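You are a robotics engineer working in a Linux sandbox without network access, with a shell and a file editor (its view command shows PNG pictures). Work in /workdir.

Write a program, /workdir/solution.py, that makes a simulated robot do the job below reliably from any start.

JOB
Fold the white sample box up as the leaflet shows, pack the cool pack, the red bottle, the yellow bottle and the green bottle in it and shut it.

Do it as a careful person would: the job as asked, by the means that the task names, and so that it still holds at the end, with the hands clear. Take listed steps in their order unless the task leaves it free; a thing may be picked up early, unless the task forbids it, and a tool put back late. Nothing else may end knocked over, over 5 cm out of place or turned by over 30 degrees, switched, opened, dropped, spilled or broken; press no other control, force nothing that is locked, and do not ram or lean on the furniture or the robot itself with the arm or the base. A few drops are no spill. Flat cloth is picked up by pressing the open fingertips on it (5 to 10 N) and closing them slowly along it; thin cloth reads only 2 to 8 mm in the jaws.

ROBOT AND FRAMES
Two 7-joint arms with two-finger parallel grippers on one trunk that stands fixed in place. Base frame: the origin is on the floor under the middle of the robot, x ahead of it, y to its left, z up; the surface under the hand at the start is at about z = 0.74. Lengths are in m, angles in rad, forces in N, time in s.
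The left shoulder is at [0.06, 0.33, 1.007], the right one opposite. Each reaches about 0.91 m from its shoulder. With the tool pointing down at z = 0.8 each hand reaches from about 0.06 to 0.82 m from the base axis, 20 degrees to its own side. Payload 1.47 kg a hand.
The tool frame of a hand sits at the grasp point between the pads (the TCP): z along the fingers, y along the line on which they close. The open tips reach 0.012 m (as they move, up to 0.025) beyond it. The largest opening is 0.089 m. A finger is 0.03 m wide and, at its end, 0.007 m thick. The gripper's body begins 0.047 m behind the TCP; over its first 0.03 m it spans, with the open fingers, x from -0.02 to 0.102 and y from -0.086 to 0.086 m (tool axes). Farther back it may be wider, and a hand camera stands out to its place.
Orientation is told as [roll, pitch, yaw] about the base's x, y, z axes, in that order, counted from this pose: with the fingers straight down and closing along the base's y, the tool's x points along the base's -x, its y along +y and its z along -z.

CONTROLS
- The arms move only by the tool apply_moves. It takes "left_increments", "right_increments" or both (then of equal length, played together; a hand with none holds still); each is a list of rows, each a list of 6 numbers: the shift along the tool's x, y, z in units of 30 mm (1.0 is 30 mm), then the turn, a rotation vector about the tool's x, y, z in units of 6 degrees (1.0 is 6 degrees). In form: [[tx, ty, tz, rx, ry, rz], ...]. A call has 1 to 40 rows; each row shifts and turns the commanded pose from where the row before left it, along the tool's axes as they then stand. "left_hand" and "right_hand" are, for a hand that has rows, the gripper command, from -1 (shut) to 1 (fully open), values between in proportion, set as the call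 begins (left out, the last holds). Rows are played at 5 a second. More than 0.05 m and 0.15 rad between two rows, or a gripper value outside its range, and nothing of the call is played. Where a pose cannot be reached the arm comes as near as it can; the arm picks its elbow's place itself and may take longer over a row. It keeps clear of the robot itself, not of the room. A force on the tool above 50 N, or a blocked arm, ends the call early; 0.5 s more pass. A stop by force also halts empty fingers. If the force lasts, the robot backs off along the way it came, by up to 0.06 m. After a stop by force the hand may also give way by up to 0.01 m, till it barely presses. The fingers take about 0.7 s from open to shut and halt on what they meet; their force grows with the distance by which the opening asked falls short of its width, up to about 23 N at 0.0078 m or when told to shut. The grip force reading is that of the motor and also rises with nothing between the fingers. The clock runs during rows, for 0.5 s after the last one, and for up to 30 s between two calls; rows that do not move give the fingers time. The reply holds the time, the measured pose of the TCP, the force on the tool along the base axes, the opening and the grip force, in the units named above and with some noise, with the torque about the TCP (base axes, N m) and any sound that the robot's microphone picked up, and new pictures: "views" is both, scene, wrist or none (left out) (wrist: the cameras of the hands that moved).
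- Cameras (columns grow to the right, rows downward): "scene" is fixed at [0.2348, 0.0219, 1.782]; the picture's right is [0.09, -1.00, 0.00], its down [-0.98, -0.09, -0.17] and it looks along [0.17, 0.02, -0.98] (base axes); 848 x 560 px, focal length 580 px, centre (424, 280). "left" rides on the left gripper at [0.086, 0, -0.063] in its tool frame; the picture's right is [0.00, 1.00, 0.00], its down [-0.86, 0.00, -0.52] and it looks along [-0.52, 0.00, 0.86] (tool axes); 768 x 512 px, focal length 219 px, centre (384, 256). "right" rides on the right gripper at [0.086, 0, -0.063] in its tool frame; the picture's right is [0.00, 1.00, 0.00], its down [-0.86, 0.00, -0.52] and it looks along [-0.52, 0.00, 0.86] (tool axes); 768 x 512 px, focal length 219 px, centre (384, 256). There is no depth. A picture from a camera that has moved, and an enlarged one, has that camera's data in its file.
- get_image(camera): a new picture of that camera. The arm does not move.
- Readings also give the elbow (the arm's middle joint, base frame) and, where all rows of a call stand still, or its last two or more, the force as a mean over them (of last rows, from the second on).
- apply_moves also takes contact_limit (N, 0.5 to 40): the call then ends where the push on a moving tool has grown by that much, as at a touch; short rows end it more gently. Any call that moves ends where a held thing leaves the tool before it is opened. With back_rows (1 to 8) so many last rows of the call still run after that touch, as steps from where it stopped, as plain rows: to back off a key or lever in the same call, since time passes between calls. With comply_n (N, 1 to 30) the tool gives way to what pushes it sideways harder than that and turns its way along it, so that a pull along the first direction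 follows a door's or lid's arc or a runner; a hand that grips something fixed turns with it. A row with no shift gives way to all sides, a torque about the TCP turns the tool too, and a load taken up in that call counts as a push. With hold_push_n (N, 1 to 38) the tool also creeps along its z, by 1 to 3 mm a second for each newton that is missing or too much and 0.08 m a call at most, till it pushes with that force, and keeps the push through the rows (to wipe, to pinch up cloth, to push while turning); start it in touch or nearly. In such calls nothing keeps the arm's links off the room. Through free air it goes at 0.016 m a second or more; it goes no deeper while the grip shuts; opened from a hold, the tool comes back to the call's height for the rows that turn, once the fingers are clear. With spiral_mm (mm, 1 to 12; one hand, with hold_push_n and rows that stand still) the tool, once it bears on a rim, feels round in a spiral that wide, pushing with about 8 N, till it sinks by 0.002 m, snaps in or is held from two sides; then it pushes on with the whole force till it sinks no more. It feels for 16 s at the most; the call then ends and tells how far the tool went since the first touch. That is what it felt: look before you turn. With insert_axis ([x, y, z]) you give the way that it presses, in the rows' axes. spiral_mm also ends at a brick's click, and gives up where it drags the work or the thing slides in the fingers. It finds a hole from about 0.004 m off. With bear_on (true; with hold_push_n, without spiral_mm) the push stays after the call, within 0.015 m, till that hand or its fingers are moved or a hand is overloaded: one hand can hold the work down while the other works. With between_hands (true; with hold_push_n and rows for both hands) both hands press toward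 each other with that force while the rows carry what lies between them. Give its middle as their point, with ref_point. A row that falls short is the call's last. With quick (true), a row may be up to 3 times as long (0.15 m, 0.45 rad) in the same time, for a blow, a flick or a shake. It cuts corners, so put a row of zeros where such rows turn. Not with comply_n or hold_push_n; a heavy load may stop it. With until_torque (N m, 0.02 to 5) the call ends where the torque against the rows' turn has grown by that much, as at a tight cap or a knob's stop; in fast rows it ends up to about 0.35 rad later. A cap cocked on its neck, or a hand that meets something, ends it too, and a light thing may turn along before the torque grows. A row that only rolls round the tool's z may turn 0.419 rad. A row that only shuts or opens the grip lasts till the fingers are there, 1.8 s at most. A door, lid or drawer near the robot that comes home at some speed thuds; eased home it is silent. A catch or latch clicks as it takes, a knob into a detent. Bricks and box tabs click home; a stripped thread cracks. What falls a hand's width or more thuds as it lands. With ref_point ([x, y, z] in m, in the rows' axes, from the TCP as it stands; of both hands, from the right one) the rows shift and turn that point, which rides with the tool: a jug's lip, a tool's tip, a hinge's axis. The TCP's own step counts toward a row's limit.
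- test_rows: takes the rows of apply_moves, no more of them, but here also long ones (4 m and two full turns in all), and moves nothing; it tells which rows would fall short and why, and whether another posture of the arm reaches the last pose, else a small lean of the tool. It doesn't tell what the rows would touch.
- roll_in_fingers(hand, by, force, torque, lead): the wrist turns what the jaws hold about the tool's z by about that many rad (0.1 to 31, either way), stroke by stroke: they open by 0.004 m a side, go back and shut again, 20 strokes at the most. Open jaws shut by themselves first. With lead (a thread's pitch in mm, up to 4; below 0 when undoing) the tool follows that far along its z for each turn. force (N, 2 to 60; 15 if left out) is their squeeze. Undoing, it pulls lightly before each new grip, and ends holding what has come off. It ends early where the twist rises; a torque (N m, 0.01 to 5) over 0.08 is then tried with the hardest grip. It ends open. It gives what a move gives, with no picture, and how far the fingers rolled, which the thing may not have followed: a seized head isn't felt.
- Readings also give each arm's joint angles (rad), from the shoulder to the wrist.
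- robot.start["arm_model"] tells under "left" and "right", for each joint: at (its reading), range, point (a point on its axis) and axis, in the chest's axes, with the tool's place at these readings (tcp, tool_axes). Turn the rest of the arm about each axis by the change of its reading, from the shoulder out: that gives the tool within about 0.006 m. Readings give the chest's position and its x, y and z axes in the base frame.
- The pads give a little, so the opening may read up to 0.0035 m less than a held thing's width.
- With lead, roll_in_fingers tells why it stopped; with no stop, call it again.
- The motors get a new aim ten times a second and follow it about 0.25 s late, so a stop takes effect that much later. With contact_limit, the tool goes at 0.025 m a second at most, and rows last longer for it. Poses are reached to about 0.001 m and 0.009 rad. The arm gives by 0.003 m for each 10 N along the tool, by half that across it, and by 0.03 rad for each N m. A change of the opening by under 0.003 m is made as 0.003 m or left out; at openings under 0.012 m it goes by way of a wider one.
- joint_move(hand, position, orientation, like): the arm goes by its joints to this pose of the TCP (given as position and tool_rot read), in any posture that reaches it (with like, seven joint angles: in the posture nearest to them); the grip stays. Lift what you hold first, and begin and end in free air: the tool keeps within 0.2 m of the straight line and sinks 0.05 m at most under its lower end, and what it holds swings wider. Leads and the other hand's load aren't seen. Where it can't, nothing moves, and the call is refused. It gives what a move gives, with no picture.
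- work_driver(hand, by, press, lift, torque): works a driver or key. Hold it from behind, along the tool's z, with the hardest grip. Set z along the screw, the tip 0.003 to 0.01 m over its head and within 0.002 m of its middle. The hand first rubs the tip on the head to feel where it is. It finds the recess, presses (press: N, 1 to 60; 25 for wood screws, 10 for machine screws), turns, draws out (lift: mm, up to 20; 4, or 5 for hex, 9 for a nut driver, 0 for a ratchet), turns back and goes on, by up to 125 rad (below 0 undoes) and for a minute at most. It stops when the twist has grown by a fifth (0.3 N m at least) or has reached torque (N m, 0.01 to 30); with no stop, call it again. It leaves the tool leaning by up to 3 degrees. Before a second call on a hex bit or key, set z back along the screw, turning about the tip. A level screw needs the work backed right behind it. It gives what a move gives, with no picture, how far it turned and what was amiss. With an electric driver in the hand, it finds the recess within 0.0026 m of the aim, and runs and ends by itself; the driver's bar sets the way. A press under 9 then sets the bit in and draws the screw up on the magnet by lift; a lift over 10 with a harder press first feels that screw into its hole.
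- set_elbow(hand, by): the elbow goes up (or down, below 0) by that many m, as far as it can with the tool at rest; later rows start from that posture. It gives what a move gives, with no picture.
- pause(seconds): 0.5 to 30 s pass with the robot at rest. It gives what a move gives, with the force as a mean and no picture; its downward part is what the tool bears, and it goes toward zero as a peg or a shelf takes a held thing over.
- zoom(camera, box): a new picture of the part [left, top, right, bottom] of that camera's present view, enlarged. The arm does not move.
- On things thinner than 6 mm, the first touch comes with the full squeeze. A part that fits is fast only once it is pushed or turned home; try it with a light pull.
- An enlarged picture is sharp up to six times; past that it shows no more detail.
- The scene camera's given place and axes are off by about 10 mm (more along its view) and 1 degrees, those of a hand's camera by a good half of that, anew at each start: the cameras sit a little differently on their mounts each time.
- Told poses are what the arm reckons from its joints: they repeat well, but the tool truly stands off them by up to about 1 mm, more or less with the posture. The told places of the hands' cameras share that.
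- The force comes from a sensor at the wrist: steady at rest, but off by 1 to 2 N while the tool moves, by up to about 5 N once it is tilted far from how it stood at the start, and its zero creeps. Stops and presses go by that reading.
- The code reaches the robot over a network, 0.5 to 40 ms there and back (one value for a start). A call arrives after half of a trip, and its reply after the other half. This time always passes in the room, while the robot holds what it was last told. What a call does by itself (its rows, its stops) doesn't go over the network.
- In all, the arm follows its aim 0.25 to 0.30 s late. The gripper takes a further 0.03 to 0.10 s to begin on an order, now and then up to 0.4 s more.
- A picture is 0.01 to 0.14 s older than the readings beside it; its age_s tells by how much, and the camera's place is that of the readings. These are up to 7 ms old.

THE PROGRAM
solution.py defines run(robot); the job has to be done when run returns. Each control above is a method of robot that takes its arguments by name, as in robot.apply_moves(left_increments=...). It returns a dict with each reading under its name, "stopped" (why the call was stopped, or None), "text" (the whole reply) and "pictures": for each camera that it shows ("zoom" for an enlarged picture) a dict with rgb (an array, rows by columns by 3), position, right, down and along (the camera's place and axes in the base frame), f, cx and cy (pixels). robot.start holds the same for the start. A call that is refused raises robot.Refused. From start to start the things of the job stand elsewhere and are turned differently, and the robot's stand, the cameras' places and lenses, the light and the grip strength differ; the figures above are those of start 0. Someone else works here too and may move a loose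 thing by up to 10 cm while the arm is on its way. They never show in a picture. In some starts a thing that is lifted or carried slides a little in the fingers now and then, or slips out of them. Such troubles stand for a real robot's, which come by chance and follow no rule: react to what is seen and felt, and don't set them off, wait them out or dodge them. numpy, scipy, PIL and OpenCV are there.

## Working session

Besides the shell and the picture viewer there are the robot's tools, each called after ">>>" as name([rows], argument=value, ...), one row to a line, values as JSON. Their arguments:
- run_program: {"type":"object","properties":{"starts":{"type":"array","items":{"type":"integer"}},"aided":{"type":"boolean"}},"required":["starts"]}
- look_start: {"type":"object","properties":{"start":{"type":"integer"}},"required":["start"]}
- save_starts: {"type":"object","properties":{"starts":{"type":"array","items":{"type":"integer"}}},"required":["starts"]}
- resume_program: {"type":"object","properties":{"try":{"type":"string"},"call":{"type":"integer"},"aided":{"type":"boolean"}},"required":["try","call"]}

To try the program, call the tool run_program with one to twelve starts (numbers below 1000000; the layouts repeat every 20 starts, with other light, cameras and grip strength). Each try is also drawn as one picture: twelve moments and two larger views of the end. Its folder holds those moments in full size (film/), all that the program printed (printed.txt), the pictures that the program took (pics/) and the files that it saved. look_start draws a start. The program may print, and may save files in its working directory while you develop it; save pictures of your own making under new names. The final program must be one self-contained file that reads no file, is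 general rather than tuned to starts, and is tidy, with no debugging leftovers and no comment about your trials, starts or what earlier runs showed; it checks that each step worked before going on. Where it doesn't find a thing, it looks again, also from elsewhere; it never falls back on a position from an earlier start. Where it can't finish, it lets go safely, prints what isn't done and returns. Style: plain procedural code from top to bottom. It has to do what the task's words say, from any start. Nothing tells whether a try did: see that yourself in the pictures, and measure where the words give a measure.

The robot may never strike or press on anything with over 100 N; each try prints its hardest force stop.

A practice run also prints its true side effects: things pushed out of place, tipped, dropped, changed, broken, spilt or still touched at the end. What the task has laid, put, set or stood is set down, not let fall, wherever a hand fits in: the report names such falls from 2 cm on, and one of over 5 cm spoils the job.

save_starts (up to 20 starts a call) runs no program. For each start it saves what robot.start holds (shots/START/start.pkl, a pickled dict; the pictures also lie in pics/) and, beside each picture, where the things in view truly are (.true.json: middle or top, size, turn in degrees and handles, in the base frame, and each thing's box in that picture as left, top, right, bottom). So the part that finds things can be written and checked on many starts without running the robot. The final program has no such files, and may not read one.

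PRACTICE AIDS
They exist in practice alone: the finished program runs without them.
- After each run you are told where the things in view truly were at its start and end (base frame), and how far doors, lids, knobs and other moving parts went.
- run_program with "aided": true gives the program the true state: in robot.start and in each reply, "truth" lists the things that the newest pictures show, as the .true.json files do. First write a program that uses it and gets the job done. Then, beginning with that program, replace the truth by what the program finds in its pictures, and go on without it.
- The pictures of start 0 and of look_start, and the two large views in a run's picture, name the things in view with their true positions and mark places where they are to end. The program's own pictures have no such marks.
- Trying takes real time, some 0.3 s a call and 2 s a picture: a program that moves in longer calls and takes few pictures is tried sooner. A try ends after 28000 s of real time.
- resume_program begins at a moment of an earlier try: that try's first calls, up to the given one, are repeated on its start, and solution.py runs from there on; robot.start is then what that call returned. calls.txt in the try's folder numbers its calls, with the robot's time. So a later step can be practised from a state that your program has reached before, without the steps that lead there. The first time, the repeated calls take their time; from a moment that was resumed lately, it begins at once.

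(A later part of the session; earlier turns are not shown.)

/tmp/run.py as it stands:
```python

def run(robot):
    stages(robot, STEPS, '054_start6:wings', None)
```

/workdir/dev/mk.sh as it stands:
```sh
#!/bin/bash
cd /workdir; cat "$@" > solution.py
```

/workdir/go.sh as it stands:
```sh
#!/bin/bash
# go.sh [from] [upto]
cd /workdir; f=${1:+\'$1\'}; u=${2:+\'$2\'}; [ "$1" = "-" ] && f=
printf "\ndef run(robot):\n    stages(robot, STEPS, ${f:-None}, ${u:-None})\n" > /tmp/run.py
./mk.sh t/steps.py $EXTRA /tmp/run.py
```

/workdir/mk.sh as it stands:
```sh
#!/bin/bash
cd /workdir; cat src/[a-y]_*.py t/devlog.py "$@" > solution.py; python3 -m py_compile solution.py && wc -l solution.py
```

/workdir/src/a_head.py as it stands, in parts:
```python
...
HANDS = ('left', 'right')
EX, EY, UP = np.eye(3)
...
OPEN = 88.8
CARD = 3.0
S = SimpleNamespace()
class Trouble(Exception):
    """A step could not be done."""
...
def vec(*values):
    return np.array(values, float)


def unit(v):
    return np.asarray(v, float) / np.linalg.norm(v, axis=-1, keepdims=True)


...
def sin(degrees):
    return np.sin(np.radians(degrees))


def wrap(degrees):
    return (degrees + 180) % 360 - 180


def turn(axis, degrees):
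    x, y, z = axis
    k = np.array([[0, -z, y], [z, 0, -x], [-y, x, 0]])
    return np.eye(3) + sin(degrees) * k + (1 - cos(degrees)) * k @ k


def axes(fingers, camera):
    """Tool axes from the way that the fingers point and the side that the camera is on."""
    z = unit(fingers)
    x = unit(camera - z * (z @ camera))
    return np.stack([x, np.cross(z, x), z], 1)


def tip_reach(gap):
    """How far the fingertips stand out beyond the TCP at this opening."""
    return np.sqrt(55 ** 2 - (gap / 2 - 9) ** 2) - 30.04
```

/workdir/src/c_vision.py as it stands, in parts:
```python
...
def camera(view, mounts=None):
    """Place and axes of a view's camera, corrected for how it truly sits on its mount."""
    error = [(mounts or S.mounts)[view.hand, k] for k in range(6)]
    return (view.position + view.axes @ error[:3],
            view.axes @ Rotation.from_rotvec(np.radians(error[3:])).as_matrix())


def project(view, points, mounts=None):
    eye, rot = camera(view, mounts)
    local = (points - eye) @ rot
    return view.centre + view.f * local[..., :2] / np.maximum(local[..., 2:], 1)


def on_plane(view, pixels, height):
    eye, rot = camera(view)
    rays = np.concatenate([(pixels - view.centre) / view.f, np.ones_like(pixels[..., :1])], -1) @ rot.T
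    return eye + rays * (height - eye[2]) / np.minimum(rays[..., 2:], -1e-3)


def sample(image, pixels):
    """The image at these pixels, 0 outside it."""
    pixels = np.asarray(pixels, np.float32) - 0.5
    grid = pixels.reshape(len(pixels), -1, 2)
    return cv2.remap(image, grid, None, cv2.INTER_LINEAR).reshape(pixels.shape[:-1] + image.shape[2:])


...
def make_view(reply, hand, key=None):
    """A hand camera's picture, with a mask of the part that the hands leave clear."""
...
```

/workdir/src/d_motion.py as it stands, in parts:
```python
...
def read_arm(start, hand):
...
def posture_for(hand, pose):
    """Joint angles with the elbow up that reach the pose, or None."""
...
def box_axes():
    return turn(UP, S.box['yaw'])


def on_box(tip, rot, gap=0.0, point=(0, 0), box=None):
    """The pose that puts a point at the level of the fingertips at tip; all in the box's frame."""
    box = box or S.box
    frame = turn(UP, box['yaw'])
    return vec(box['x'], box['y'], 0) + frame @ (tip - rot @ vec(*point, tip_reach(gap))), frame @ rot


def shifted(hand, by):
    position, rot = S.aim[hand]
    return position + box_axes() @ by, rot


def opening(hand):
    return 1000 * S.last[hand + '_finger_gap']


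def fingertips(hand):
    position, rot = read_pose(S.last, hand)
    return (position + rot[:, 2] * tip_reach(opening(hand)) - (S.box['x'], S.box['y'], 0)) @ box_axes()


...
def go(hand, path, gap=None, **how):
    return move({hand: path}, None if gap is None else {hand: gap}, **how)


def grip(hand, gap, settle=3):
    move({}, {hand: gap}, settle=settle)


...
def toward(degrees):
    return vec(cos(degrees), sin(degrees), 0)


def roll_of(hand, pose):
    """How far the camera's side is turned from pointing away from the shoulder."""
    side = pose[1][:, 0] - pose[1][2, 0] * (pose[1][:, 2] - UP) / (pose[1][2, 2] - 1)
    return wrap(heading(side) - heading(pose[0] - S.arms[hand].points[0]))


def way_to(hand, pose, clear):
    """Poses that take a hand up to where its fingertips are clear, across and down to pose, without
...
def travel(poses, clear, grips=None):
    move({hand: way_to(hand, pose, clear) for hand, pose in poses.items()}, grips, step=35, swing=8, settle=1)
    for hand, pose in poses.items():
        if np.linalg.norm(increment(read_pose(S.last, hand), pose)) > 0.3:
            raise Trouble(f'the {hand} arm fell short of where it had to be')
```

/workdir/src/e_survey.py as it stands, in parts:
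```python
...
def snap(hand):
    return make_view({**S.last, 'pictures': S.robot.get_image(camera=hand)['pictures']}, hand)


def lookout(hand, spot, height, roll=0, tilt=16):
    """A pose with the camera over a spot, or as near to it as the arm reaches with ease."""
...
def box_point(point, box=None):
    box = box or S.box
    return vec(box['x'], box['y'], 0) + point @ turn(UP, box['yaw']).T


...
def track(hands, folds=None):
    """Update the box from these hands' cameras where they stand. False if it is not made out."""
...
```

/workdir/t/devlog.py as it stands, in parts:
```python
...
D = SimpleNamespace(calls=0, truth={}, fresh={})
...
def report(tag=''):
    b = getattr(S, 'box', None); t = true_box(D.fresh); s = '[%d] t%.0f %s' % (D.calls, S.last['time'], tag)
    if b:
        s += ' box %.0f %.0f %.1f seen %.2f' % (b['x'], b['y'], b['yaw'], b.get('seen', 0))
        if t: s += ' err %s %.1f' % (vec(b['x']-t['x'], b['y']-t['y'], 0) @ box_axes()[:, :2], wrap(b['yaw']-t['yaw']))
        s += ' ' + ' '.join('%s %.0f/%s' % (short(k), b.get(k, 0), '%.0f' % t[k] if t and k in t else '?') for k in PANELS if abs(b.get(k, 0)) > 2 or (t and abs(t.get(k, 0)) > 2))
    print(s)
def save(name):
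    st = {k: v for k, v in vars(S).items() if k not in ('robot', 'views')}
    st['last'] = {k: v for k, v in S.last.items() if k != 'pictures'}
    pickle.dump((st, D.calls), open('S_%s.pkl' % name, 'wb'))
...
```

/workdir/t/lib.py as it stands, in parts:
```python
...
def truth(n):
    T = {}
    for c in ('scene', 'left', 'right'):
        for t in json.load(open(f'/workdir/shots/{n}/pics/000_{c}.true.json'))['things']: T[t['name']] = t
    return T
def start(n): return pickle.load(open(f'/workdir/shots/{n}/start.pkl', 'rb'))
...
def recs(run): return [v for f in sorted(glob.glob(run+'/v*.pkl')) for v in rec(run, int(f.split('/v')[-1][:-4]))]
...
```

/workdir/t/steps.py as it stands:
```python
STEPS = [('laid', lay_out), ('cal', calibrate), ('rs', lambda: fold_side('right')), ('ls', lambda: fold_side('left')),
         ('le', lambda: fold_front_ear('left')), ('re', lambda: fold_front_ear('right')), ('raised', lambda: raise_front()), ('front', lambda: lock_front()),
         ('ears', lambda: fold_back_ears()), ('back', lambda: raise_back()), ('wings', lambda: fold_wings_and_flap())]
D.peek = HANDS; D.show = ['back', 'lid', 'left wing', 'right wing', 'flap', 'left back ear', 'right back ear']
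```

View /tmp/m.png

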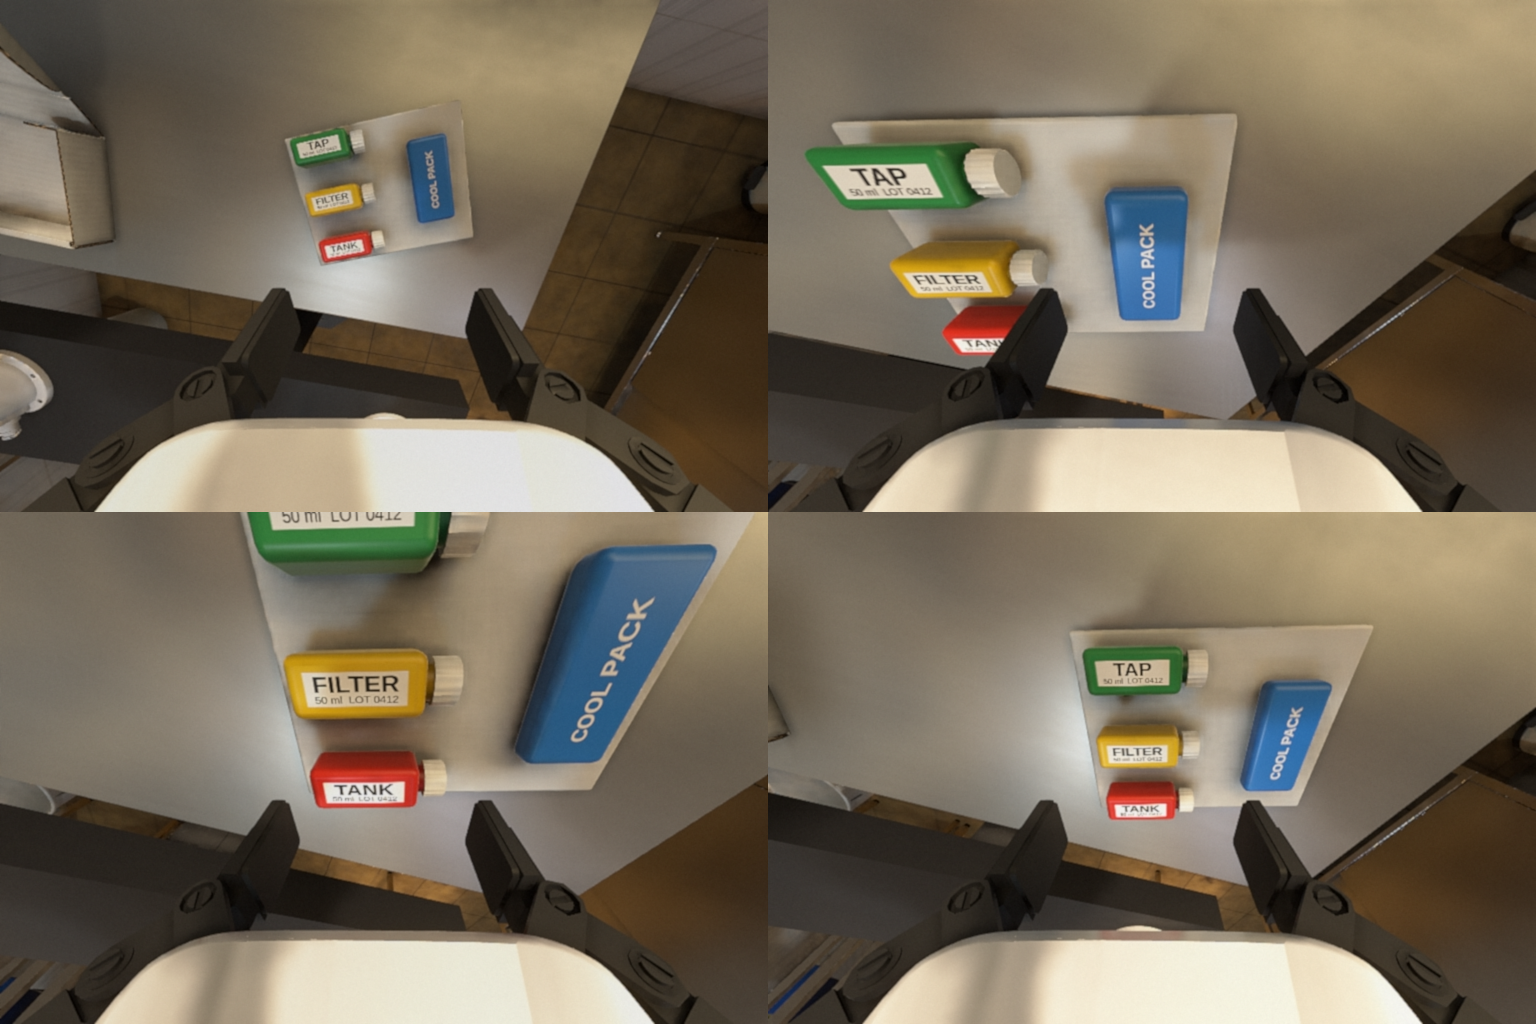

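```bash
cd /workdir; cat > src/i_items.py <<'E'


# ---------------------------------------------------------------- finding what is to be packed

def make_item(hue, body, rounding, length):
    return SimpleNamespace(hue=hue, half=np.array(body) / 2, rounding=rounding, length=length,
                           cap=(length - body[0]) / 2)


ITEMS = {'cool pack': make_item(208, (100, 48, 20), 5, 100),
         'red bottle': make_item(358, (64, 30, 30), 5, 83),
         'yellow bottle': make_item(45, (64, 30, 30), 5, 83),
         'green bottle': make_item(135, (64, 30, 30), 5, 83)}
AROUND = np.array([toward(angle)[:2] for angle in range(0, 360, 10)])


def patches(view, hue):
    """The outlines of a view's patches of this hue."""
    hsv = cv2.cvtColor(cv2.GaussianBlur(view.rgb.astype(np.float32), (0, 0), 0.7), cv2.COLOR_RGB2HSV)
    tint = hsv[..., 1] * hsv[..., 2] / (hsv[..., 2] + 8) * np.clip(2.5 - abs(wrap(hsv[..., 0] - hue)) / 14, 0, 1)
    for level in (0.45, 0.62):
        labels, _ = ndimage.label(ndimage.binary_opening(tint > level))
        for index, window in enumerate(ndimage.find_objects(labels), 1):
            pixels = np.argwhere(labels[window] == index) + [part.start for part in window]
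            if 60 < len(pixels) < 40000:
                yield cv2.convexHull(pixels[:, ::-1].astype(np.float32))[:, 0] + 0.5


def fit_item(view, outline, kind, foot):
    """The place of a thing of this kind whose coloured body has this outline in the view."""
    eye, rot = camera(view)
    reach = AROUND @ (outline - view.centre).T
    usable = sample(view.clear, outline[reach.argmax(1)]) > 0.5
    planes = unit(np.c_[AROUND, -(reach.max(1) + 0.4) / view.f][usable]) @ rot.T
    flat = on_plane(view, outline, foot + kind.half[2])[:, :2].astype(np.float32)
    middle, sides, yaw = cv2.minAreaRect(flat)
    if usable.mean() < 0.6 or not 1.3 < max(sides) / kind.half[0] < 3.6 or not 1.2 < min(sides) / kind.half[1] < 5:
        return None

    def misses(place):
        local = planes @ turn(UP, place[3])
        centre = planes @ (place[:3] + UP * kind.half[2] - eye)
        body = centre - kind.cap * local[:, 0] + abs(local) @ (kind.half - kind.rounding) + kind.rounding
        neck = centre + local[:, 0] * (kind.half[0] - kind.cap + 5) + 9 * np.hypot(*local[:, 1:].T)
        most = np.maximum(body, neck) if kind.cap else body
        return np.r_[np.maximum(body, 0) + np.minimum(most, 0), (place[2] - foot) * pixel / 4]

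    pixel = np.linalg.norm(vec(*middle, foot) - eye) / view.f
    yaw += 90 * (sides[0] < sides[1])
    fits = [least_squares(misses, [*(middle + kind.cap * toward(way)[:2]), foot, way], loss='soft_l1', f_scale=pixel)
            for way in (yaw, yaw + 180)]
    things = [SimpleNamespace(at=fit.x[:3], yaw=wrap(fit.x[3]), miss=abs(fit.fun).mean() / pixel) for fit in fits]
    return max(things, key=lambda thing: cap_evidence(view, kind, thing) - 0.02 * thing.miss)


def cap_evidence(view, kind, thing):
    """How much brighter and more lined than the ground the place of a bottle's cap is."""
    grid = np.mgrid[30:43:1.0, -12:12.1:1.0].reshape(2, -1).T
    top = np.c_[grid, 15 + np.sqrt(np.maximum(0, 121 - grid[:, 1] ** 2))]
    light = sample(view.light.min(2), project(view, thing.at + top @ turn(UP, thing.yaw).T)).reshape(13, -1)
    return bool(kind.cap) * abs(np.diff(light, axis=1)).mean()


def spot_item(view, name, foot=5):
    """The thing of this name, where the view shows it, or None."""
    kind = ITEMS[name]
    things = [fit_item(view, outline, kind, foot) for outline in patches(view, kind.hue)]
    things = [thing for thing in things if thing and thing.miss < 1.2 and abs(thing.at[2] - foot) < 40]
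    return min(things, key=lambda thing: thing.miss + abs(thing.at[2] - foot) / 30, default=None)
E
cat > t/t6.py <<'E'
exec(open('/workdir/t/lib.py').read())
import sys
run='/workdir/runs/055_start6'
V=recs(run); S.mounts=V[-1].d['mounts']; S.mount_doubt=2; V=recs(run)
for v in V:
    for k in ITEMS:
        th=spot_item(v,k); t=v.T.get(k)
        if th and t:
            yaw=t['yaw']+(90 if k=='cool pack' else 0); e=(th.at-1000*vec(*t['centre'][:2],0.008))@turn(UP,yaw)
            other_=SimpleNamespace(at=th.at-2*ITEMS[k].cap*toward(th.yaw),yaw=th.yaw+180)
            print(v.n,k[:5],e,'%.1f'%wrap(th.yaw-yaw),'miss %.2f'%th.miss,'d %.0f'%np.linalg.norm(camera(v)[0]-th.at), 'cap %.3f %.3f'%(cap_evidence(v,ITEMS[k],th),cap_evidence(v,ITEMS[k],other_)))
        elif th or t: print(v.n,k,'found' if th else 'missed')
E
python3 t/t6.py
```

```text
263 cool pack missed
263 red b [-13.89  -2.55  -4.11] 179.6 miss 0.18 d 420 cap 0.065 0.062
263 yello [-15.74  -2.38  -2.59] -179.8 miss 0.25 d 392 cap 0.059 0.047
263 green bottle missed
266 cool  [ -0.7   -2.06 -21.41] -178.7 miss 0.52 d 326 cap 0.000 0.000
266 red b [-0.44  0.23 -1.71] 0.9 miss 0.15 d 310 cap 0.030 0.006
266 yello [0.08 0.06 0.98] 1.7 miss 0.17 d 303 cap 0.027 0.007
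266 green bottle missed
268 cool  [-4.92  1.3  -9.1 ] 0.5 miss 0.20 d 213 cap 0.000 0.000
268 red b [-2.23 -0.76 -1.66] 3.5 miss 0.39 d 264 cap 0.045 0.013
268 yello [-4.49 -3.61 -4.4 ] 0.7 miss 0.62 d 241 cap 0.026 0.020
268 green [-20.93  -5.28 -20.48] -2.6 miss 0.52 d 250 cap 0.066 0.022
270 cool  [-4.78  1.17 -6.69] -179.4 miss 0.32 d 166 cap 0.000 0.000
270 red bottle missed
270 yello [-21.35  -2.49  -1.56] -179.6 miss 0.88 d 212 cap 0.050 0.033
270 green [-22.8   -4.82 -15.01] -2.2 miss 0.63 d 207 cap 0.088 0.050
272 cool  [-1.01 -4.9  -8.42] 1.5 miss 0.98 d 226 cap 0.000 0.000
272 red b [ 0.45  0.24 -0.03] 0.4 miss 0.30 d 201 cap 0.029 0.008
272 yello [-0.32 -0.94 -2.27] 0.6 miss 0.27 d 188 cap 0.025 0.012
272 green [ -2.76   2.28 -10.43] -0.5 miss 0.95 d 199 cap 0.045 0.016
274 cool pack missed
274 red b [0.23 0.31 0.37] 0.6 miss 0.22 d 157 cap 0.023 0.007
274 yello [ 0.45 -0.64  2.14] 0.8 miss 0.20 d 134 cap 0.032 0.011
274 green bottle missed
276 cool  [ -8.74  -9.29 -15.06] 0.1 miss 0.64 d 250 cap 0.000 0.000
276 red b [ 0.39  0.02 -0.09] 0.9 miss 0.21 d 233 cap 0.027 0.006
276 yello [ 0.21 -0.56  1.09] 0.8 miss 0.24 d 201 cap 0.023 0.009
276 green [ -2.51  -3.74 -12.89] -1.9 miss 0.62 d 200 cap 0.038 0.012
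278 cool  [ -6.74 -11.2  -11.12] -179.9 miss 1.09 d 209 cap 0.000 0.000
278 red b [-0.32 -3.55 -3.04] 1.1 miss 0.23 d 200 cap 0.028 0.005
278 yello [-0.21 -2.28 -1.81] 0.6 miss 0.33 d 160 cap 0.020 0.008
278 green [-0.99 -1.35 -3.66] -0.1 miss 0.42 d 141 cap 0.034 0.011
280 cool pack missed
280 red b [0.36 1.26 0.93] 1.4 miss 0.17 d 272 cap 0.027 0.004
280 yello [ 0.14 -4.57 -3.79] 0.3 miss 0.28 d 238 cap 0.027 0.008
280 green bottle missed
282 cool pack missed
282 red b [ 0.3  -6.17 -2.19] -0.1 miss 0.70 d 248 cap 0.051 0.004
282 yello [ 0.99 -2.1  -0.46] -0.7 miss 0.34 d 196 cap 0.032 0.005
282 green bottle missed
```

```bash
cd /workdir; cat > /tmp/a.py <<'E'
exec(open('/workdir/t/lib.py').read())
run='/workdir/runs/055_start6'
V=recs(run); S.mounts=V[-1].d['mounts']; S.mount_doubt=2; V={v.n:v for v in recs(run)}
rows=[]
for n,b in ((270,(20,100,480,370)),(278,(200,60,660,330))):
    v=V[n]; rgb=v.rgb[b[1]:b[3],b[0]:b[2]]
    hsv=cv2.cvtColor(cv2.GaussianBlur(rgb.astype(np.float32),(0,0),0.7),cv2.COLOR_RGB2HSV)
    s=(hsv[...,1]*255).astype(np.uint8); h=(hsv[...,0]/360*255).astype(np.uint8)
    rows.append(np.hstack([rgb,cv2.applyColorMap(s,cv2.COLORMAP_TURBO)[...,::-1],cv2.applyColorMap(h,cv2.COLORMAP_TURBO)[...,::-1]]))
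    if n==278:
        for y in range(25,150,4): print(y,hsv[y,185].round(2),rgb[y,185],end=' | ')
Image.fromarray(np.vstack(rows)).save('/tmp/m.png')
E
python3 /tmp/a.py
```

```text
25 [ 34.63   0.3  111.62] [112  97  78] | 29 [ 35.96   0.29 110.55] [110  97  78] | 33 [ 34.39   0.29 109.79] [110  96  78] | 37 [ 34.77   0.29 107.52] [107  94  76] | 41 [ 33.65   0.29 106.57] [107  94  76] | 45 [ 34.39   0.29 101.77] [103  90  73] | 49 [36.45  0.26 90.18] [89 80 66] | 53 [39.16  0.27 90.24] [86 79 63] | 57 [ 37.62   0.3  144.92] [146 130 102] | 61 [ 38.95   0.31 130.52] [130 116  90] | 65 [ 37.85   0.31 118.13] [119 105  82] | 69 [ 39.56   0.32 110.81] [111 100  76] | 73 [ 37.47   0.33 101.67] [102  89  68] | 77 [66.71  0.31 99.44] [ 97 101  69] | 81 [109.58   0.53  85.48] [46 84 38] | 85 [111.23   0.54 101.03] [ 55 101  47] | 89 [110.47   0.53 103.63] [ 57 104  48] | 93 [119.17   0.54  96.55] [45 97 44] | 97 [109.62   0.53  95.34] [49 93 42] | 101 [ 38.87   0.27 185.52] [189 170 139] | 105 [ 36.02   0.28 189.44] [189 168 137] | 109 [ 36.03   0.26 191.01] [192 172 141] | 113 [ 35.58   0.25 191.99] [192 172 144] | 117 [ 35.61   0.25 192.12] [192 173 145] | 121 [ 35.98   0.24 191.78] [192 173 145] | 125 [ 36.17   0.25 149.63] [145 130 108] | 129 [ 34.89   0.26 143.56] [133 117  96] | 133 [ 50.78   0.21 169.96] [182 174 144] | 137 [122.36   0.58  96.26] [40 97 43] | 141 [118.88   0.52  84.56] [41 84 41] | 145 [74.06  0.36 78.97] [75 81 53] | 149 [37.87  0.37 81.53] [81 70 51] | 
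```

View /tmp/m.png

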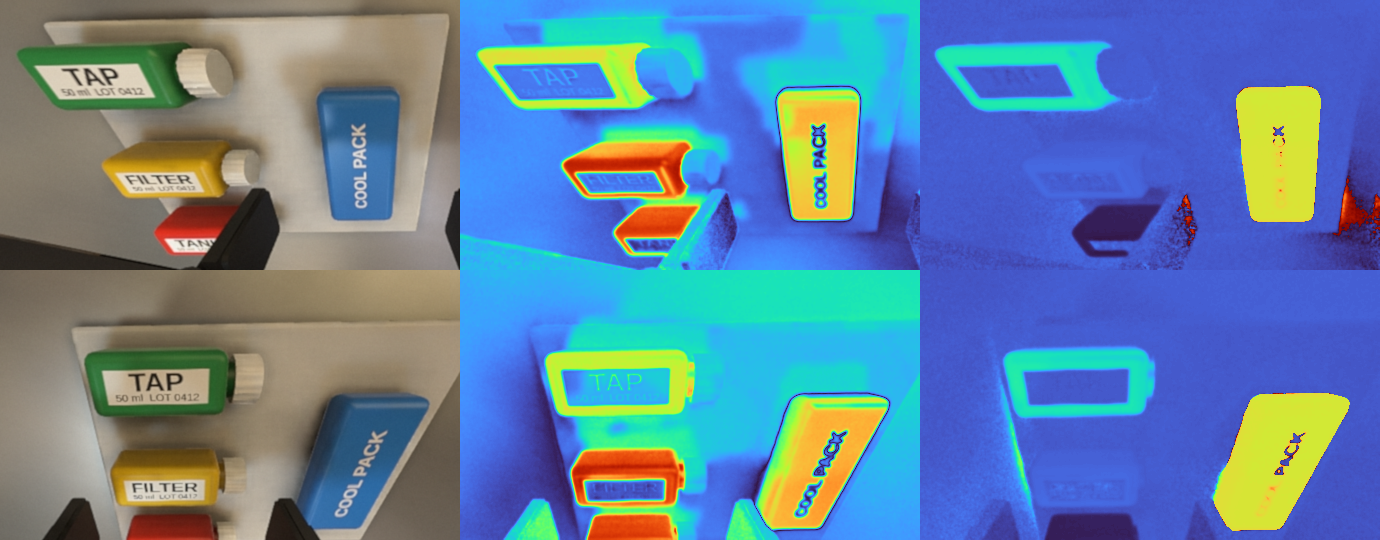

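```bash
cd /workdir; cat > /tmp/a.py <<'E'
exec(open('/workdir/t/lib.py').read())
out={k:[] for k in ITEMS}
for n in range(20):
    st=start(n); T=truth(n); S.last=st
    v=make_view(st,'right')
    white=np.median(v.rgb[60:330,200:570].reshape(-1,3),0); line=''
    for k in ITEMS:
        t=T.get(k)
        if not t: continue
        c=1000*np.array(t['centre'])-UP*740; p=project(v,c)
        if not (20<p[0]<748 and 20<p[1]<380) or sample(v.clear,p[None])[0]<1: continue
        w=v.rgb[int(p[1])-12:int(p[1])+13,int(p[0])-12:int(p[0])+13].reshape(-1,3).astype(float)
        q=np.log((w+8)/(white+8)); q-=q.mean(1,keepdims=True)
        d={'c':(-1,0,1),'r':(2,-1,-1),'y':(1,1,-2),'g':(-1,2,-1)}[k[0]]; s=q@unit(d)
        m=np.median(q[s>0.7*np.percentile(s,97)],0); out[k].append(m); line+=' %s'%m
    print(n,white,line)
for k in out: print(k,np.median(out[k],0),np.std(out[k],0))
E
python3 /tmp/a.py
```

```text
0 [114. 111. 102.]  [-0.69  0.08  0.61] [ 0.6 -0.3 -0.3] [ 0.39  0.26 -0.64] [-0.34  0.37 -0.04]
1 [144. 136. 119.]  [-0.65  0.09  0.57] [ 0.67 -0.32 -0.36] [ 0.25  0.22 -0.47] [-0.33  0.4  -0.06]
2 [186. 173. 152.]  [-0.53  0.04  0.5 ] [ 0.62 -0.27 -0.36] [ 0.39  0.27 -0.66] [-0.32  0.35 -0.03]
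3 [165. 160. 140.]  [-0.61  0.06  0.56] [ 0.68 -0.33 -0.36] [ 0.46  0.3  -0.76] [-0.33  0.39 -0.06]
4 [163. 162. 155.]  [-0.66  0.08  0.58] [ 0.61 -0.29 -0.32] [ 0.38  0.27 -0.65] [-0.32  0.39 -0.07]
5 [182. 166. 148.]  [-0.68  0.1   0.57] [ 0.64 -0.27 -0.37] [ 0.4   0.28 -0.68] [-0.23  0.33 -0.11]
6 [117. 104.  89.]  [-0.44  0.02  0.42] [ 0.68 -0.29 -0.39] [ 0.39  0.26 -0.66] [-0.26  0.31 -0.05]
7 [110. 101.  88.]  [-0.72  0.08  0.64] [ 0.67 -0.32 -0.36] [ 0.45  0.31 -0.77] [-0.35  0.37 -0.03]
8 [140. 135. 125.]  [-0.72  0.11  0.61] [ 0.74 -0.32 -0.41] [ 0.47  0.34 -0.82] [-0.32  0.38 -0.07]
9 [117. 113. 101.]  [-0.72  0.09  0.62] [ 0.71 -0.32 -0.39] [ 0.49  0.36 -0.85] [-0.32  0.4  -0.09]
10 [120. 116. 107.]  [-0.63  0.07  0.56] [ 0.68 -0.29 -0.4 ] [ 0.48  0.29 -0.77]
11 [142. 130. 119.]  [-0.7   0.08  0.63] [ 0.62 -0.29 -0.32] [ 0.35  0.26 -0.62] [-0.32  0.35 -0.03]
12 [123. 121. 114.]  [-0.73  0.09  0.64] [ 0.61 -0.3  -0.32] [ 0.41  0.29 -0.7 ] [-0.31  0.33 -0.03]
13 [111. 106.  97.]  [-0.65  0.05  0.6 ] [ 0.66 -0.29 -0.37] [ 0.42  0.28 -0.71] [-0.31  0.38 -0.08]
14 [97. 93. 84.]  [-0.72  0.13  0.59] [ 0.76 -0.33 -0.42] [ 0.37  0.27 -0.65] [-0.34  0.46 -0.11]
15 [108. 103.  97.]  [-0.68  0.07  0.61] [ 0.73 -0.34 -0.39] [ 0.46  0.34 -0.81] [-0.37  0.42 -0.06]
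16 [101.  93.  82.]  [-0.41 -0.    0.42] [ 0.79 -0.34 -0.45] [ 0.54  0.38 -0.92] [-0.34  0.43 -0.09]
17 [113. 109.  96.]  [-0.62  0.04  0.58] [ 0.64 -0.29 -0.36] [ 0.45  0.31 -0.77] [-0.34  0.38 -0.03]
18 [137. 121. 101.]  [-0.68  0.09  0.59] [ 0.7  -0.33 -0.37] [ 0.44  0.31 -0.75] [-0.34  0.38 -0.04]
19 [133. 116.  97.]  [-0.55  0.03  0.52] [ 0.7  -0.3  -0.39] [ 0.25  0.21 -0.46] [-0.32  0.36 -0.03]
cool pack [-0.67  0.08  0.59] [0.09 0.03 0.06]
red bottle [ 0.68 -0.3  -0.37] [0.05 0.02 0.04]
yellow bottle [ 0.42  0.29 -0.7 ] [0.07 0.04 0.11]
green bottle [-0.32  0.38 -0.06] [0.03 0.03 0.03]
```

```bash
cd /workdir; python3 - <<'E'
s=open('src/i_items.py').read()
a=s.index('def make_item'); b=s.index('def fit_item')
s=s[:a]+'''def make_item(tint, body, rounding, length):
    """A rounded block of this tint (logarithms of red, green and blue) with a cap that makes up its length."""
    return SimpleNamespace(tint=np.array(tint), half=np.array(body) / 2, rounding=rounding, length=length,
                           cap=(length - body[0]) / 2)


ITEMS = {'cool pack': make_item((-0.67, 0.08, 0.59), (100, 48, 20), 5, 100),
         'red bottle': make_item((0.68, -0.31, -0.37), (64, 30, 30), 5, 83),
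         'yellow bottle': make_item((0.42, 0.29, -0.71), (64, 30, 30), 5, 83),
         'green bottle': make_item((-0.32, 0.38, -0.06), (64, 30, 30), 5, 83)}
AROUND = np.array([toward(angle)[:2] for angle in range(0, 360, 10)])


def patches(view, tint):
    """The outlines of a view's patches of this tint, drawn half way up their edges."""
    rgb = cv2.GaussianBlur(view.rgb.astype(np.float32), (0, 0), 0.6) + 8
    colour = np.log(rgb / np.median(rgb[view.clear > 0.5], 0))
    colour -= colour.mean(2, keepdims=True)
    share = colour @ tint / (tint @ tint)
    amiss = np.linalg.norm(colour - share[..., None] * tint, axis=2) / np.linalg.norm(tint)
    contrast = np.exp(tint) - np.exp(tint).mean()
    for level in (0.5, 0.7):
        labels, _ = ndimage.label(ndimage.binary_opening((share > level) & (amiss < 0.3 * share + 0.08)))
        for index, window in enumerate(ndimage.find_objects(labels), 1):
            window = tuple(slice(max(0, part.start - 8), part.stop + 8) for part in window)
            core = labels[window] == index
            if not 40 < core.sum() < 40000:
                continue
            away = ndimage.distance_transform_edt(~core)
            strength = rgb[window] / np.median(rgb[window][(away > 3) & (away < 8)], 0) @ contrast
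            excess = np.where(away < 3, strength - 0.5 * ndimage.maximum_filter(strength * core, 5), -1)
            fine = cv2.resize(excess, None, fx=3, fy=3) > 0
            fine &= cv2.resize(away, None, fx=3, fy=3) < 2.4
            if fine.any():
                corners = cv2.convexHull(np.argwhere(fine)[:, ::-1].astype(np.float32))[:, 0]
                yield (corners + 0.5) / 3 + (window[1].start, window[0].start)


'''+s[b:]
s=s.replace('(reach.max(1) + 0.4)','reach.max(1)').replace('patches(view, kind.hue)','patches(view, kind.tint)')
open('src/i_items.py','w').write(s)
E
python3 t/t6.py
```

```text
263 cool pack missed
263 red b [-16.44  -0.36  -1.74] 179.7 miss 0.11 d 416 cap 0.064 0.062
263 yello [-16.93  -1.29  -1.79] -179.3 miss 0.13 d 390 cap 0.059 0.049
263 green [-16.37  -0.8   -2.3 ] -179.4 miss 0.16 d 372 cap 0.059 0.049
266 cool  [-0.88  0.46 -5.64] 179.4 miss 0.38 d 310 cap 0.000 0.000
266 red b [-1.04 -0.44 -4.13] 0.9 miss 0.15 d 312 cap 0.029 0.006
266 yello [-1.38 -0.09 -4.47] 1.0 miss 0.14 d 308 cap 0.027 0.007
266 green [ -3.64   3.25 -11.18] 0.8 miss 0.32 d 323 cap 0.037 0.010
268 cool  [-3.64  1.23 -6.63] -179.5 miss 0.14 d 210 cap 0.000 0.000
268 red b [-0.82  0.07 -0.85] 3.2 miss 0.44 d 262 cap 0.043 0.015
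268 yello [-0.84 -0.99 -0.56] 1.7 miss 0.54 d 235 cap 0.037 0.019
268 green [-4.58 -1.31 -4.07] 0.6 miss 0.37 d 227 cap 0.043 0.023
270 cool  [-3.31  1.11 -4.75] -179.4 miss 0.18 d 164 cap 0.000 0.000
270 red bottle missed
270 yello [-18.7   -0.72   0.3 ] -178.8 miss 0.78 d 208 cap 0.049 0.033
270 green [-6.34 -1.02 -3.87] 1.1 miss 0.74 d 187 cap 0.065 0.055
272 cool  [-0.98 -1.27 -3.68] 0.4 miss 0.48 d 220 cap 0.000 0.000
272 red b [ 0.04 -0.61 -1.48] 0.2 miss 0.18 d 203 cap 0.028 0.008
272 yello [ 0.02 -0.6  -0.89] 0.6 miss 0.21 d 187 cap 0.026 0.012
272 green bottle missed
274 cool  [-0.81 -2.16 -3.52] 0.8 miss 0.53 d 179 cap 0.000 0.000
274 red b [0.45 0.48 0.41] 0.8 miss 0.22 d 157 cap 0.023 0.007
274 yello [ 0.13 -0.84  0.46] 0.7 miss 0.30 d 136 cap 0.031 0.011
274 green bottle missed
276 cool  [-2.94 -1.98 -5.35] -0.5 miss 0.37 d 236 cap 0.000 0.000
276 red b [ 0.57  0.17 -0.15] 1.4 miss 0.15 d 233 cap 0.026 0.006
276 yello [ 0.02 -0.94 -0.22] 0.7 miss 0.15 d 202 cap 0.024 0.009
276 green [-0.25 -0.97 -1.83] 0.5 miss 0.22 d 188 cap 0.025 0.012
278 cool  [-2.78 -3.24 -4.94] 0.3 miss 0.23 d 199 cap 0.000 0.000
278 red b [0.51 0.48 0.08] 1.2 miss 0.17 d 195 cap 0.028 0.005
278 yello [ 0.38 -0.48  0.31] 0.6 miss 0.21 d 157 cap 0.017 0.008
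278 green [-0.18 -0.66 -0.64] 0.4 miss 0.32 d 138 cap 0.028 0.011
280 cool pack missed
280 red b [ 0.31 -1.38 -1.34] 1.6 miss 0.12 d 275 cap 0.026 0.004
280 yello [ 0.59 -0.89 -0.16] 0.9 miss 0.19 d 233 cap 0.026 0.008
280 green [-0.31 -1.81 -2.33] 0.4 miss 0.20 d 205 cap 0.024 0.010
282 cool pack missed
282 red b [ 0.29 -5.75 -2.77] 1.0 miss 0.56 d 248 cap 0.037 0.004
282 yello [1.27 0.42 1.37] -0.7 miss 0.41 d 193 cap 0.029 0.005
282 green [ 0.08 -1.53 -1.67] 0.6 miss 0.25 d 159 cap 0.024 0.008
```

```bash
cd /workdir; cat > /tmp/a.py <<'E'
exec(open('/workdir/t/lib.py').read())
run='/workdir/runs/055_start6'
V=recs(run); S.mounts=V[-1].d['mounts']; S.mount_doubt=2; V=recs(run)
for names in (['cool pack'],['red bottle','yellow bottle','green bottle']):
    data=[]
    for v in V[2:-1]:
        for k in names:
            t=v.T.get(k)
            if not t: continue
            c=1000*vec(*t['centre'])-UP*740
            O=[o for o in patches(v,ITEMS[k].tint) if cv2.pointPolygonTest(o.astype(np.float32),tuple(map(float,project(v,c))),False)>0]
            if not O: continue
            o=O[0]; eye,rot=camera(v); reach=AROUND@(o-v.centre).T; us=sample(v.clear,o[reach.argmax(1)])>0.5
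            if us.mean()<0.9: continue
            data.append((names.index(k),c,t['yaw']+(90 if k[0]=='c' else 0),eye,unit(np.c_[AROUND,-reach.max(1)/v.f][us])@rot.T,np.linalg.norm(c-eye)/v.f))
    def res(p):
        out=[]
        for i,c,yaw,eye,pl,px in data:
            half=p[:3]/2; r=p[3]; cap=0 if len(names)==1 else (83-p[0])/2
            loc=pl@turn(UP,yaw+p[5]); ce=pl@(c+vec(p[6+2*i],p[7+2*i],0)-eye)
            body=ce-cap*loc[:,0]+abs(loc)@(half-r)+r+p[4]*px
            neck=ce+loc[:,0]*(half[0]-cap+5)+9*np.hypot(*loc[:,1:].T)
            out.append(np.maximum(body,0)+np.minimum(np.maximum(body,neck) if cap else body,0))
        return np.r_[np.concatenate(out),p[6:]*1.0]
    p0=np.r_[2*ITEMS[names[0]].half,5,0,0,np.zeros(2*len(names))]
    f=least_squares(res,p0,loss='soft_l1',f_scale=0.4); print(len(data),f.x,abs(f.fun).mean())
E
python3 /tmp/a.py
```

```text
4 [96.87 44.52 17.95  5.08  1.16  0.44 -0.84  0.71] 0.3252106812976897
17 [65.14 30.1  32.41  5.66 -0.63  0.82  0.58  0.27 -0.57  0.12 -0.73  0.4 ] 0.33643766890783
```

```bash
cd /workdir; sed -i 's/(100, 48, 20), 5, 100)/(99, 46.5, 19), 5.5, 99)/; s/(64, 30, 30), 5, 83/(64.3, 30, 30), 5.3, 83/' src/i_items.py; cat > /tmp/a.py <<'E'
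exec(open('/workdir/t/lib.py').read())
for n in range(20):
    st=start(n); T=truth(n); S.last=st; S.arms={h:read_arm(st,h) for h in HANDS}; line=''
    for k in ITEMS:
        t=T.get(k)
        if not t: line+=' ?'; continue
        c=1000*np.array(t['centre'])-UP*740; r=''
        for h in ('right','left'):
            for s in (90,-90):
                ok=all(posture_for(h,(vec(c[0],c[1],z),axes(-UP,toward(t['yaw']+s)))) is not None for z in (25,80))
                r+=h[0] if ok else '-'
        line+=' | %3.0f %4.0f d%.0f %s'%(c[0],c[1],np.linalg.norm((c-S.arms['right'].points[0])[:2]),r)
    print(n,line)
E
python3 /tmp/a.py
```

```text
0  | 483  -37 d515 rrll | 482 -166 d453 rrll | 429 -137 d416 rrll | 376 -109 d386 rrll
1  | 482  -95 d483 rrll | 407 -200 d371 rr-l | 380 -146 d369 rr-l | 353  -92 d378 rr-l
2  | 544   17 d595 rrll | 638  -70 d634 -rll | 581  -90 d573 -rll | 524 -110 d513 -rll
3  | 543 -148 d516 rrll | 423 -196 d387 rrll | 430 -136 d418 rrll | 436  -76 d454 rrll
4  | 482  -45 d509 rr-l | 441 -166 d415 rr-l | 400 -123 d398 rr-l | 358  -80 d389 rr-l
5  | 451  -51 d480 rrll | 561   15 d608 rrll | 564  -45 d579 rrll | 567 -105 d555 rrll
6  | 520 -296 d461 rr-- | 421 -214 d379 r-ll | 477 -191 d439 r-ll | 532 -168 d499 r-ll
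7  | 410 -183 d380 rrll | 430  -56 d460 rrl- | 478  -92 d481 rrl- | 526 -128 d508 rrl-
8  | 424 -100 d431 -rll | 546 -141 d522 rrll | 503 -182 d467 rrll | 459 -224 d413 rrll
9  | 432  -23 d482 rrll | 457 -149 d436 rrll | 400 -132 d393 rrll | 342 -115 d355 rrll
10  | 487  -48 d512 rrll | 519 -172 d485 rrll | 461 -158 d436 rrll | 403 -145 d390 rrll
11  | 375    3 d458 rrll | 491   58 d580 rrll | 488   -2 d539 rrll | 485  -62 d502 rrll
12  | 492 -124 d479 rrll | 408  -26 d462 rrll | 467  -13 d516 rrll | 525    0 d570 rrll
13  | 460 -122 d451 rr-l | 417 -243 d367 rrll | 376 -199 d342 rrll | 336 -155 d327 rrll
14  | 425 -122 d420 rrll | 318 -194 d292 rrll | 312 -134 d319 rrll | 305  -74 d354 rrll
15  | 581 -122 d561 rr-l | 551 -247 d498 rr-- | 506 -207 d462 rr-l | 461 -168 d432 rr-l
16  | 429 -190 d394 rrl- | 470  -68 d486 rrl- | 512 -111 d502 rrl- | 553 -155 d523 rrl-
17  | 529 -137 d507 rrll | 572 -258 d517 rr-- | 513 -249 d460 rr-- | 453 -240 d403 rrll
18  | 506  -62 d520 rrll | 379  -49 d425 rrll | 412    1 d483 rrll | 446   51 d542 rrll
19  | 669  -91 d654 rr-- | 558 -155 d528 rrll | 556  -95 d549 rrll | 554  -35 d575 rrll
```

```bash
cd /workdir; cat > src/j_pack.py <<'E'


# ---------------------------------------------------------------- packing

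BOARD = 8
LOW = 5


def on_tray(points):
    return (points - (S.box['x'], S.box['y'], 0)) @ box_axes()


def note_items(view, names=ITEMS):
    """Update where these things lie from a view; give the names of those that it shows."""
    seen = {name: thing for name in names for thing in [spot_item(view, name)] if thing}
    for thing in seen.values():
        inside = (abs(on_tray(thing.at)[:2]) < (96, 66)).all()
        if thing.at[2] < 14:
            thing.at[2] = CARD if inside else BOARD if thing.at[2] > 3 else 0
    S.things.update(seen)
    return list(seen)


def look_for(name, near=None):
    spots = [vec(490, -120), box_point(0 * UP), vec(380, -270), vec(630, -100), vec(400, 30), vec(600, -280)]
    for spot in ([] if near is None else [near]) + spots:
        travel({'right': lookout('right', spot, 300)}, 170, {'right': OPEN})
        if name in note_items(snap('right')):
            return
    raise Trouble(f'the {name} is not to be seen')


def footprint(name):
    thing, kind = S.things[name], ITEMS[name]
    corners = vec(kind.length / 2, kind.half[1], 0) * [(1, 1, 0), (1, -1, 0), (-1, 1, 0), (-1, -1, 0)]
    return thing.at + corners @ turn(UP, thing.yaw).T


def grasp(name, hold, height):
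    """The pose that takes a thing in this hold, with the fingertips so high above its foot."""
    thing = S.things[name]
    side = toward(thing.yaw + 90 * hold.by_ends)
    return thing.at + UP * (height + tip_reach(hold.width)), axes(-UP, side * np.sign(side @ hold.side))


def finger_room(name, hold):
    """How far the open fingers stay from the other things and from the box's walls."""
    position, rot = grasp(name, hold, 0)
    fingers = position + np.array([(x, s * (hold.gap / 2 + 3.5), 0) for s in (-1, 1) for x in (-13, 0, 13)]) @ rot.T
    room = [abs((abs(on_tray(fingers)[:, :2]) - (96.5, 65.5)).max(1)).min() - 4]
    for neighbour, thing in S.things.items():
        if neighbour != name:
            local = (fingers - thing.at) @ turn(UP, thing.yaw)
            room.append((abs(local[:, :2]) - (ITEMS[neighbour].length / 2, ITEMS[neighbour].half[1])).max(1).min())
    return min(room) - 3.5


def choose_hold(name):
    """A bottle is taken by its ends where there is room, so that it can be laid close to the others."""
    thing, kind = S.things[name], ITEMS[name]
    holds = [SimpleNamespace(by_ends=by_ends, width=width, gap=min(OPEN, width + spare),
                             side=toward(thing.yaw + 90 * by_ends + flip))
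             for by_ends, width in ((True, kind.length), (False, 2 * kind.half[1])) if width < OPEN - 4
             for spare in (20, 8) for flip in (0, 180)]
    holds.sort(key=lambda hold: abs(roll_of('right', grasp(name, hold, 0))) / 40
               - 10 * min(finger_room(name, hold), 2) - 10 * hold.by_ends - hold.gap / 100)
    for hold in holds:
        if all(posture_for('right', grasp(name, hold, height)) is not None for height in (LOW, 60)):
            return hold
    raise Trouble(f'the {name} is out of reach')


def held(hold):
    return -5 < opening('right') - hold.width < 4


def pick(name):
    """Take hold of a thing; give the hold, or None if that failed."""
    for count in range(6):
        if name not in S.things:
            look_for(name)
        hold, before = choose_hold(name), S.things[name]
        near = np.linalg.norm((S.aim['right'][0] - before.at)[:2]) < 60
        travel({'right': grasp(name, hold, 58)}, 60 if near else 170, {'right': hold.gap})
        view = snap('right')
        if not note_items(view, [name]):
            look_for(name, before.at)
        elif (np.linalg.norm((S.things[name].at - before.at)[:2]) < 12
              and abs(sin(S.things[name].yaw - before.yaw)) < 0.2 and finger_room(name, hold) > -count):
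            break
        else:
            note_items(view)
    else:
        raise Trouble(f'the {name} does not stay in sight')
    go('right', grasp(name, hold, 40), settle=2)
    if go('right', grasp(name, hold, LOW), step=20, settle=2, touch=4):
        grip('right', 0)
        if held(hold):
            return hold
        grip('right', hold.gap)
    go('right', shifted('right', UP * 50))
    return None


def carry(hold, path):
    return go('right', path, step=22, swing=6, settle=1, carrying=True) and held(hold)


def put(name, hold, edge):
    """Carry the held thing low over the side wall and set it down right of edge. False if it was lost."""
    x = edge + ITEMS[name].half[1] + (0 if hold.by_ends or edge < -70 else 6)
    rot = axes(-UP, -EX if hold.by_ends else EY)

    def over(x, height):
        return on_box(vec(x, 2, height + LOW), rot, hold.width)

    position, taken = S.aim['right']
    lifted = vec(*position[:2], max(position[2] + 30, over(0, 48)[0][2])), taken
    path = [lifted]
    if on_tray(position)[0] > 150:
        path += way_to('right', over(150, 48), 0)[1:]
    path += way_to('right', over(x, 53), 0)[1:] if len(path) == 1 else [over(130, 53), over(x, 53)]
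    if not carry(hold, path):
        return False
    track(['right']); report('over')
    for shift in (0, 5, 10):
        if not carry(hold, over(x + shift, 53)):
            return False
        go('right', over(x + shift, CARD), step=20, settle=2, touch=3, carrying=True)
        if fingertips('right')[2] < CARD + LOW + 14:
            break
        go('right', shifted('right', UP * 30))
    else:
        raise Trouble(f'there is no room for the {name}')
    grip('right', hold.width + 6)
    go('right', shifted('right', UP * 62), step=15, settle=1)
    S.things[name] = SimpleNamespace(at=box_point(vec(x + shift, 2, CARD)), yaw=S.box['yaw'] + 90)
    return True


def packed(name, edge=84):
    """Whether a thing lies flat in the box, clear of the lid's wings and flap, and left of edge."""
    x, y, z = on_tray(footprint(name)).T
    return z.max() < 10 and -86 < x.min() and x.max() < min(edge, 86) and -55 < y.min() and y.max() < 66


def pack_item(name, edge):
    """Lay a thing in the box right of edge, and see that it lies there."""
    for _ in range(5):
        hold = pick(name)
        if hold:
            laid = put(name, hold, edge)
            near = S.things[name].at if laid else S.aim['right'][0]
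            if not laid:
                go('right', shifted('right', UP * 40), OPEN, settle=3)
            if not note_items(snap('right'), [name]):
                look_for(name, near)
            report_item(name)
            if packed(name, edge + 2 * ITEMS[name].half[1] + 14):
                return
    raise Trouble(f'the {name} could not be laid in the box')


def pack():
    S.things, edge = {}, -77
    travel({'left': on_box(vec(-230, 0, 130), axes(-UP, vec(-1, 1, 0)))}, 130)
    for name in ITEMS:
        pack_item(name, edge)
        edge = on_tray(footprint(name))[:, 0].max() + 4
E
cat >> t/devlog.py <<'E'

def report_item(name):
    th = S.things[name]; t = D.fresh.get(name); s = '[%d] %s at %s %.0f miss %.2f' % (D.calls, name, on_tray(th.at), wrap(th.yaw-S.box['yaw']), getattr(th, 'miss', -1))
    if t: s += ' true %s %.0f tilt %s' % (on_tray(1000*np.array(t['centre'])-UP*740), wrap(t['yaw']-S.box['yaw']), t['tilt'])
    print(s)
E
sed -i "s/('wings', lambda: fold_wings_and_flap())\]/('wings', lambda: fold_wings_and_flap()), ('packed', lambda: pack())]/" t/steps.py; ./go.sh 054_start6:wings
```

```text
1618 solution.py
```

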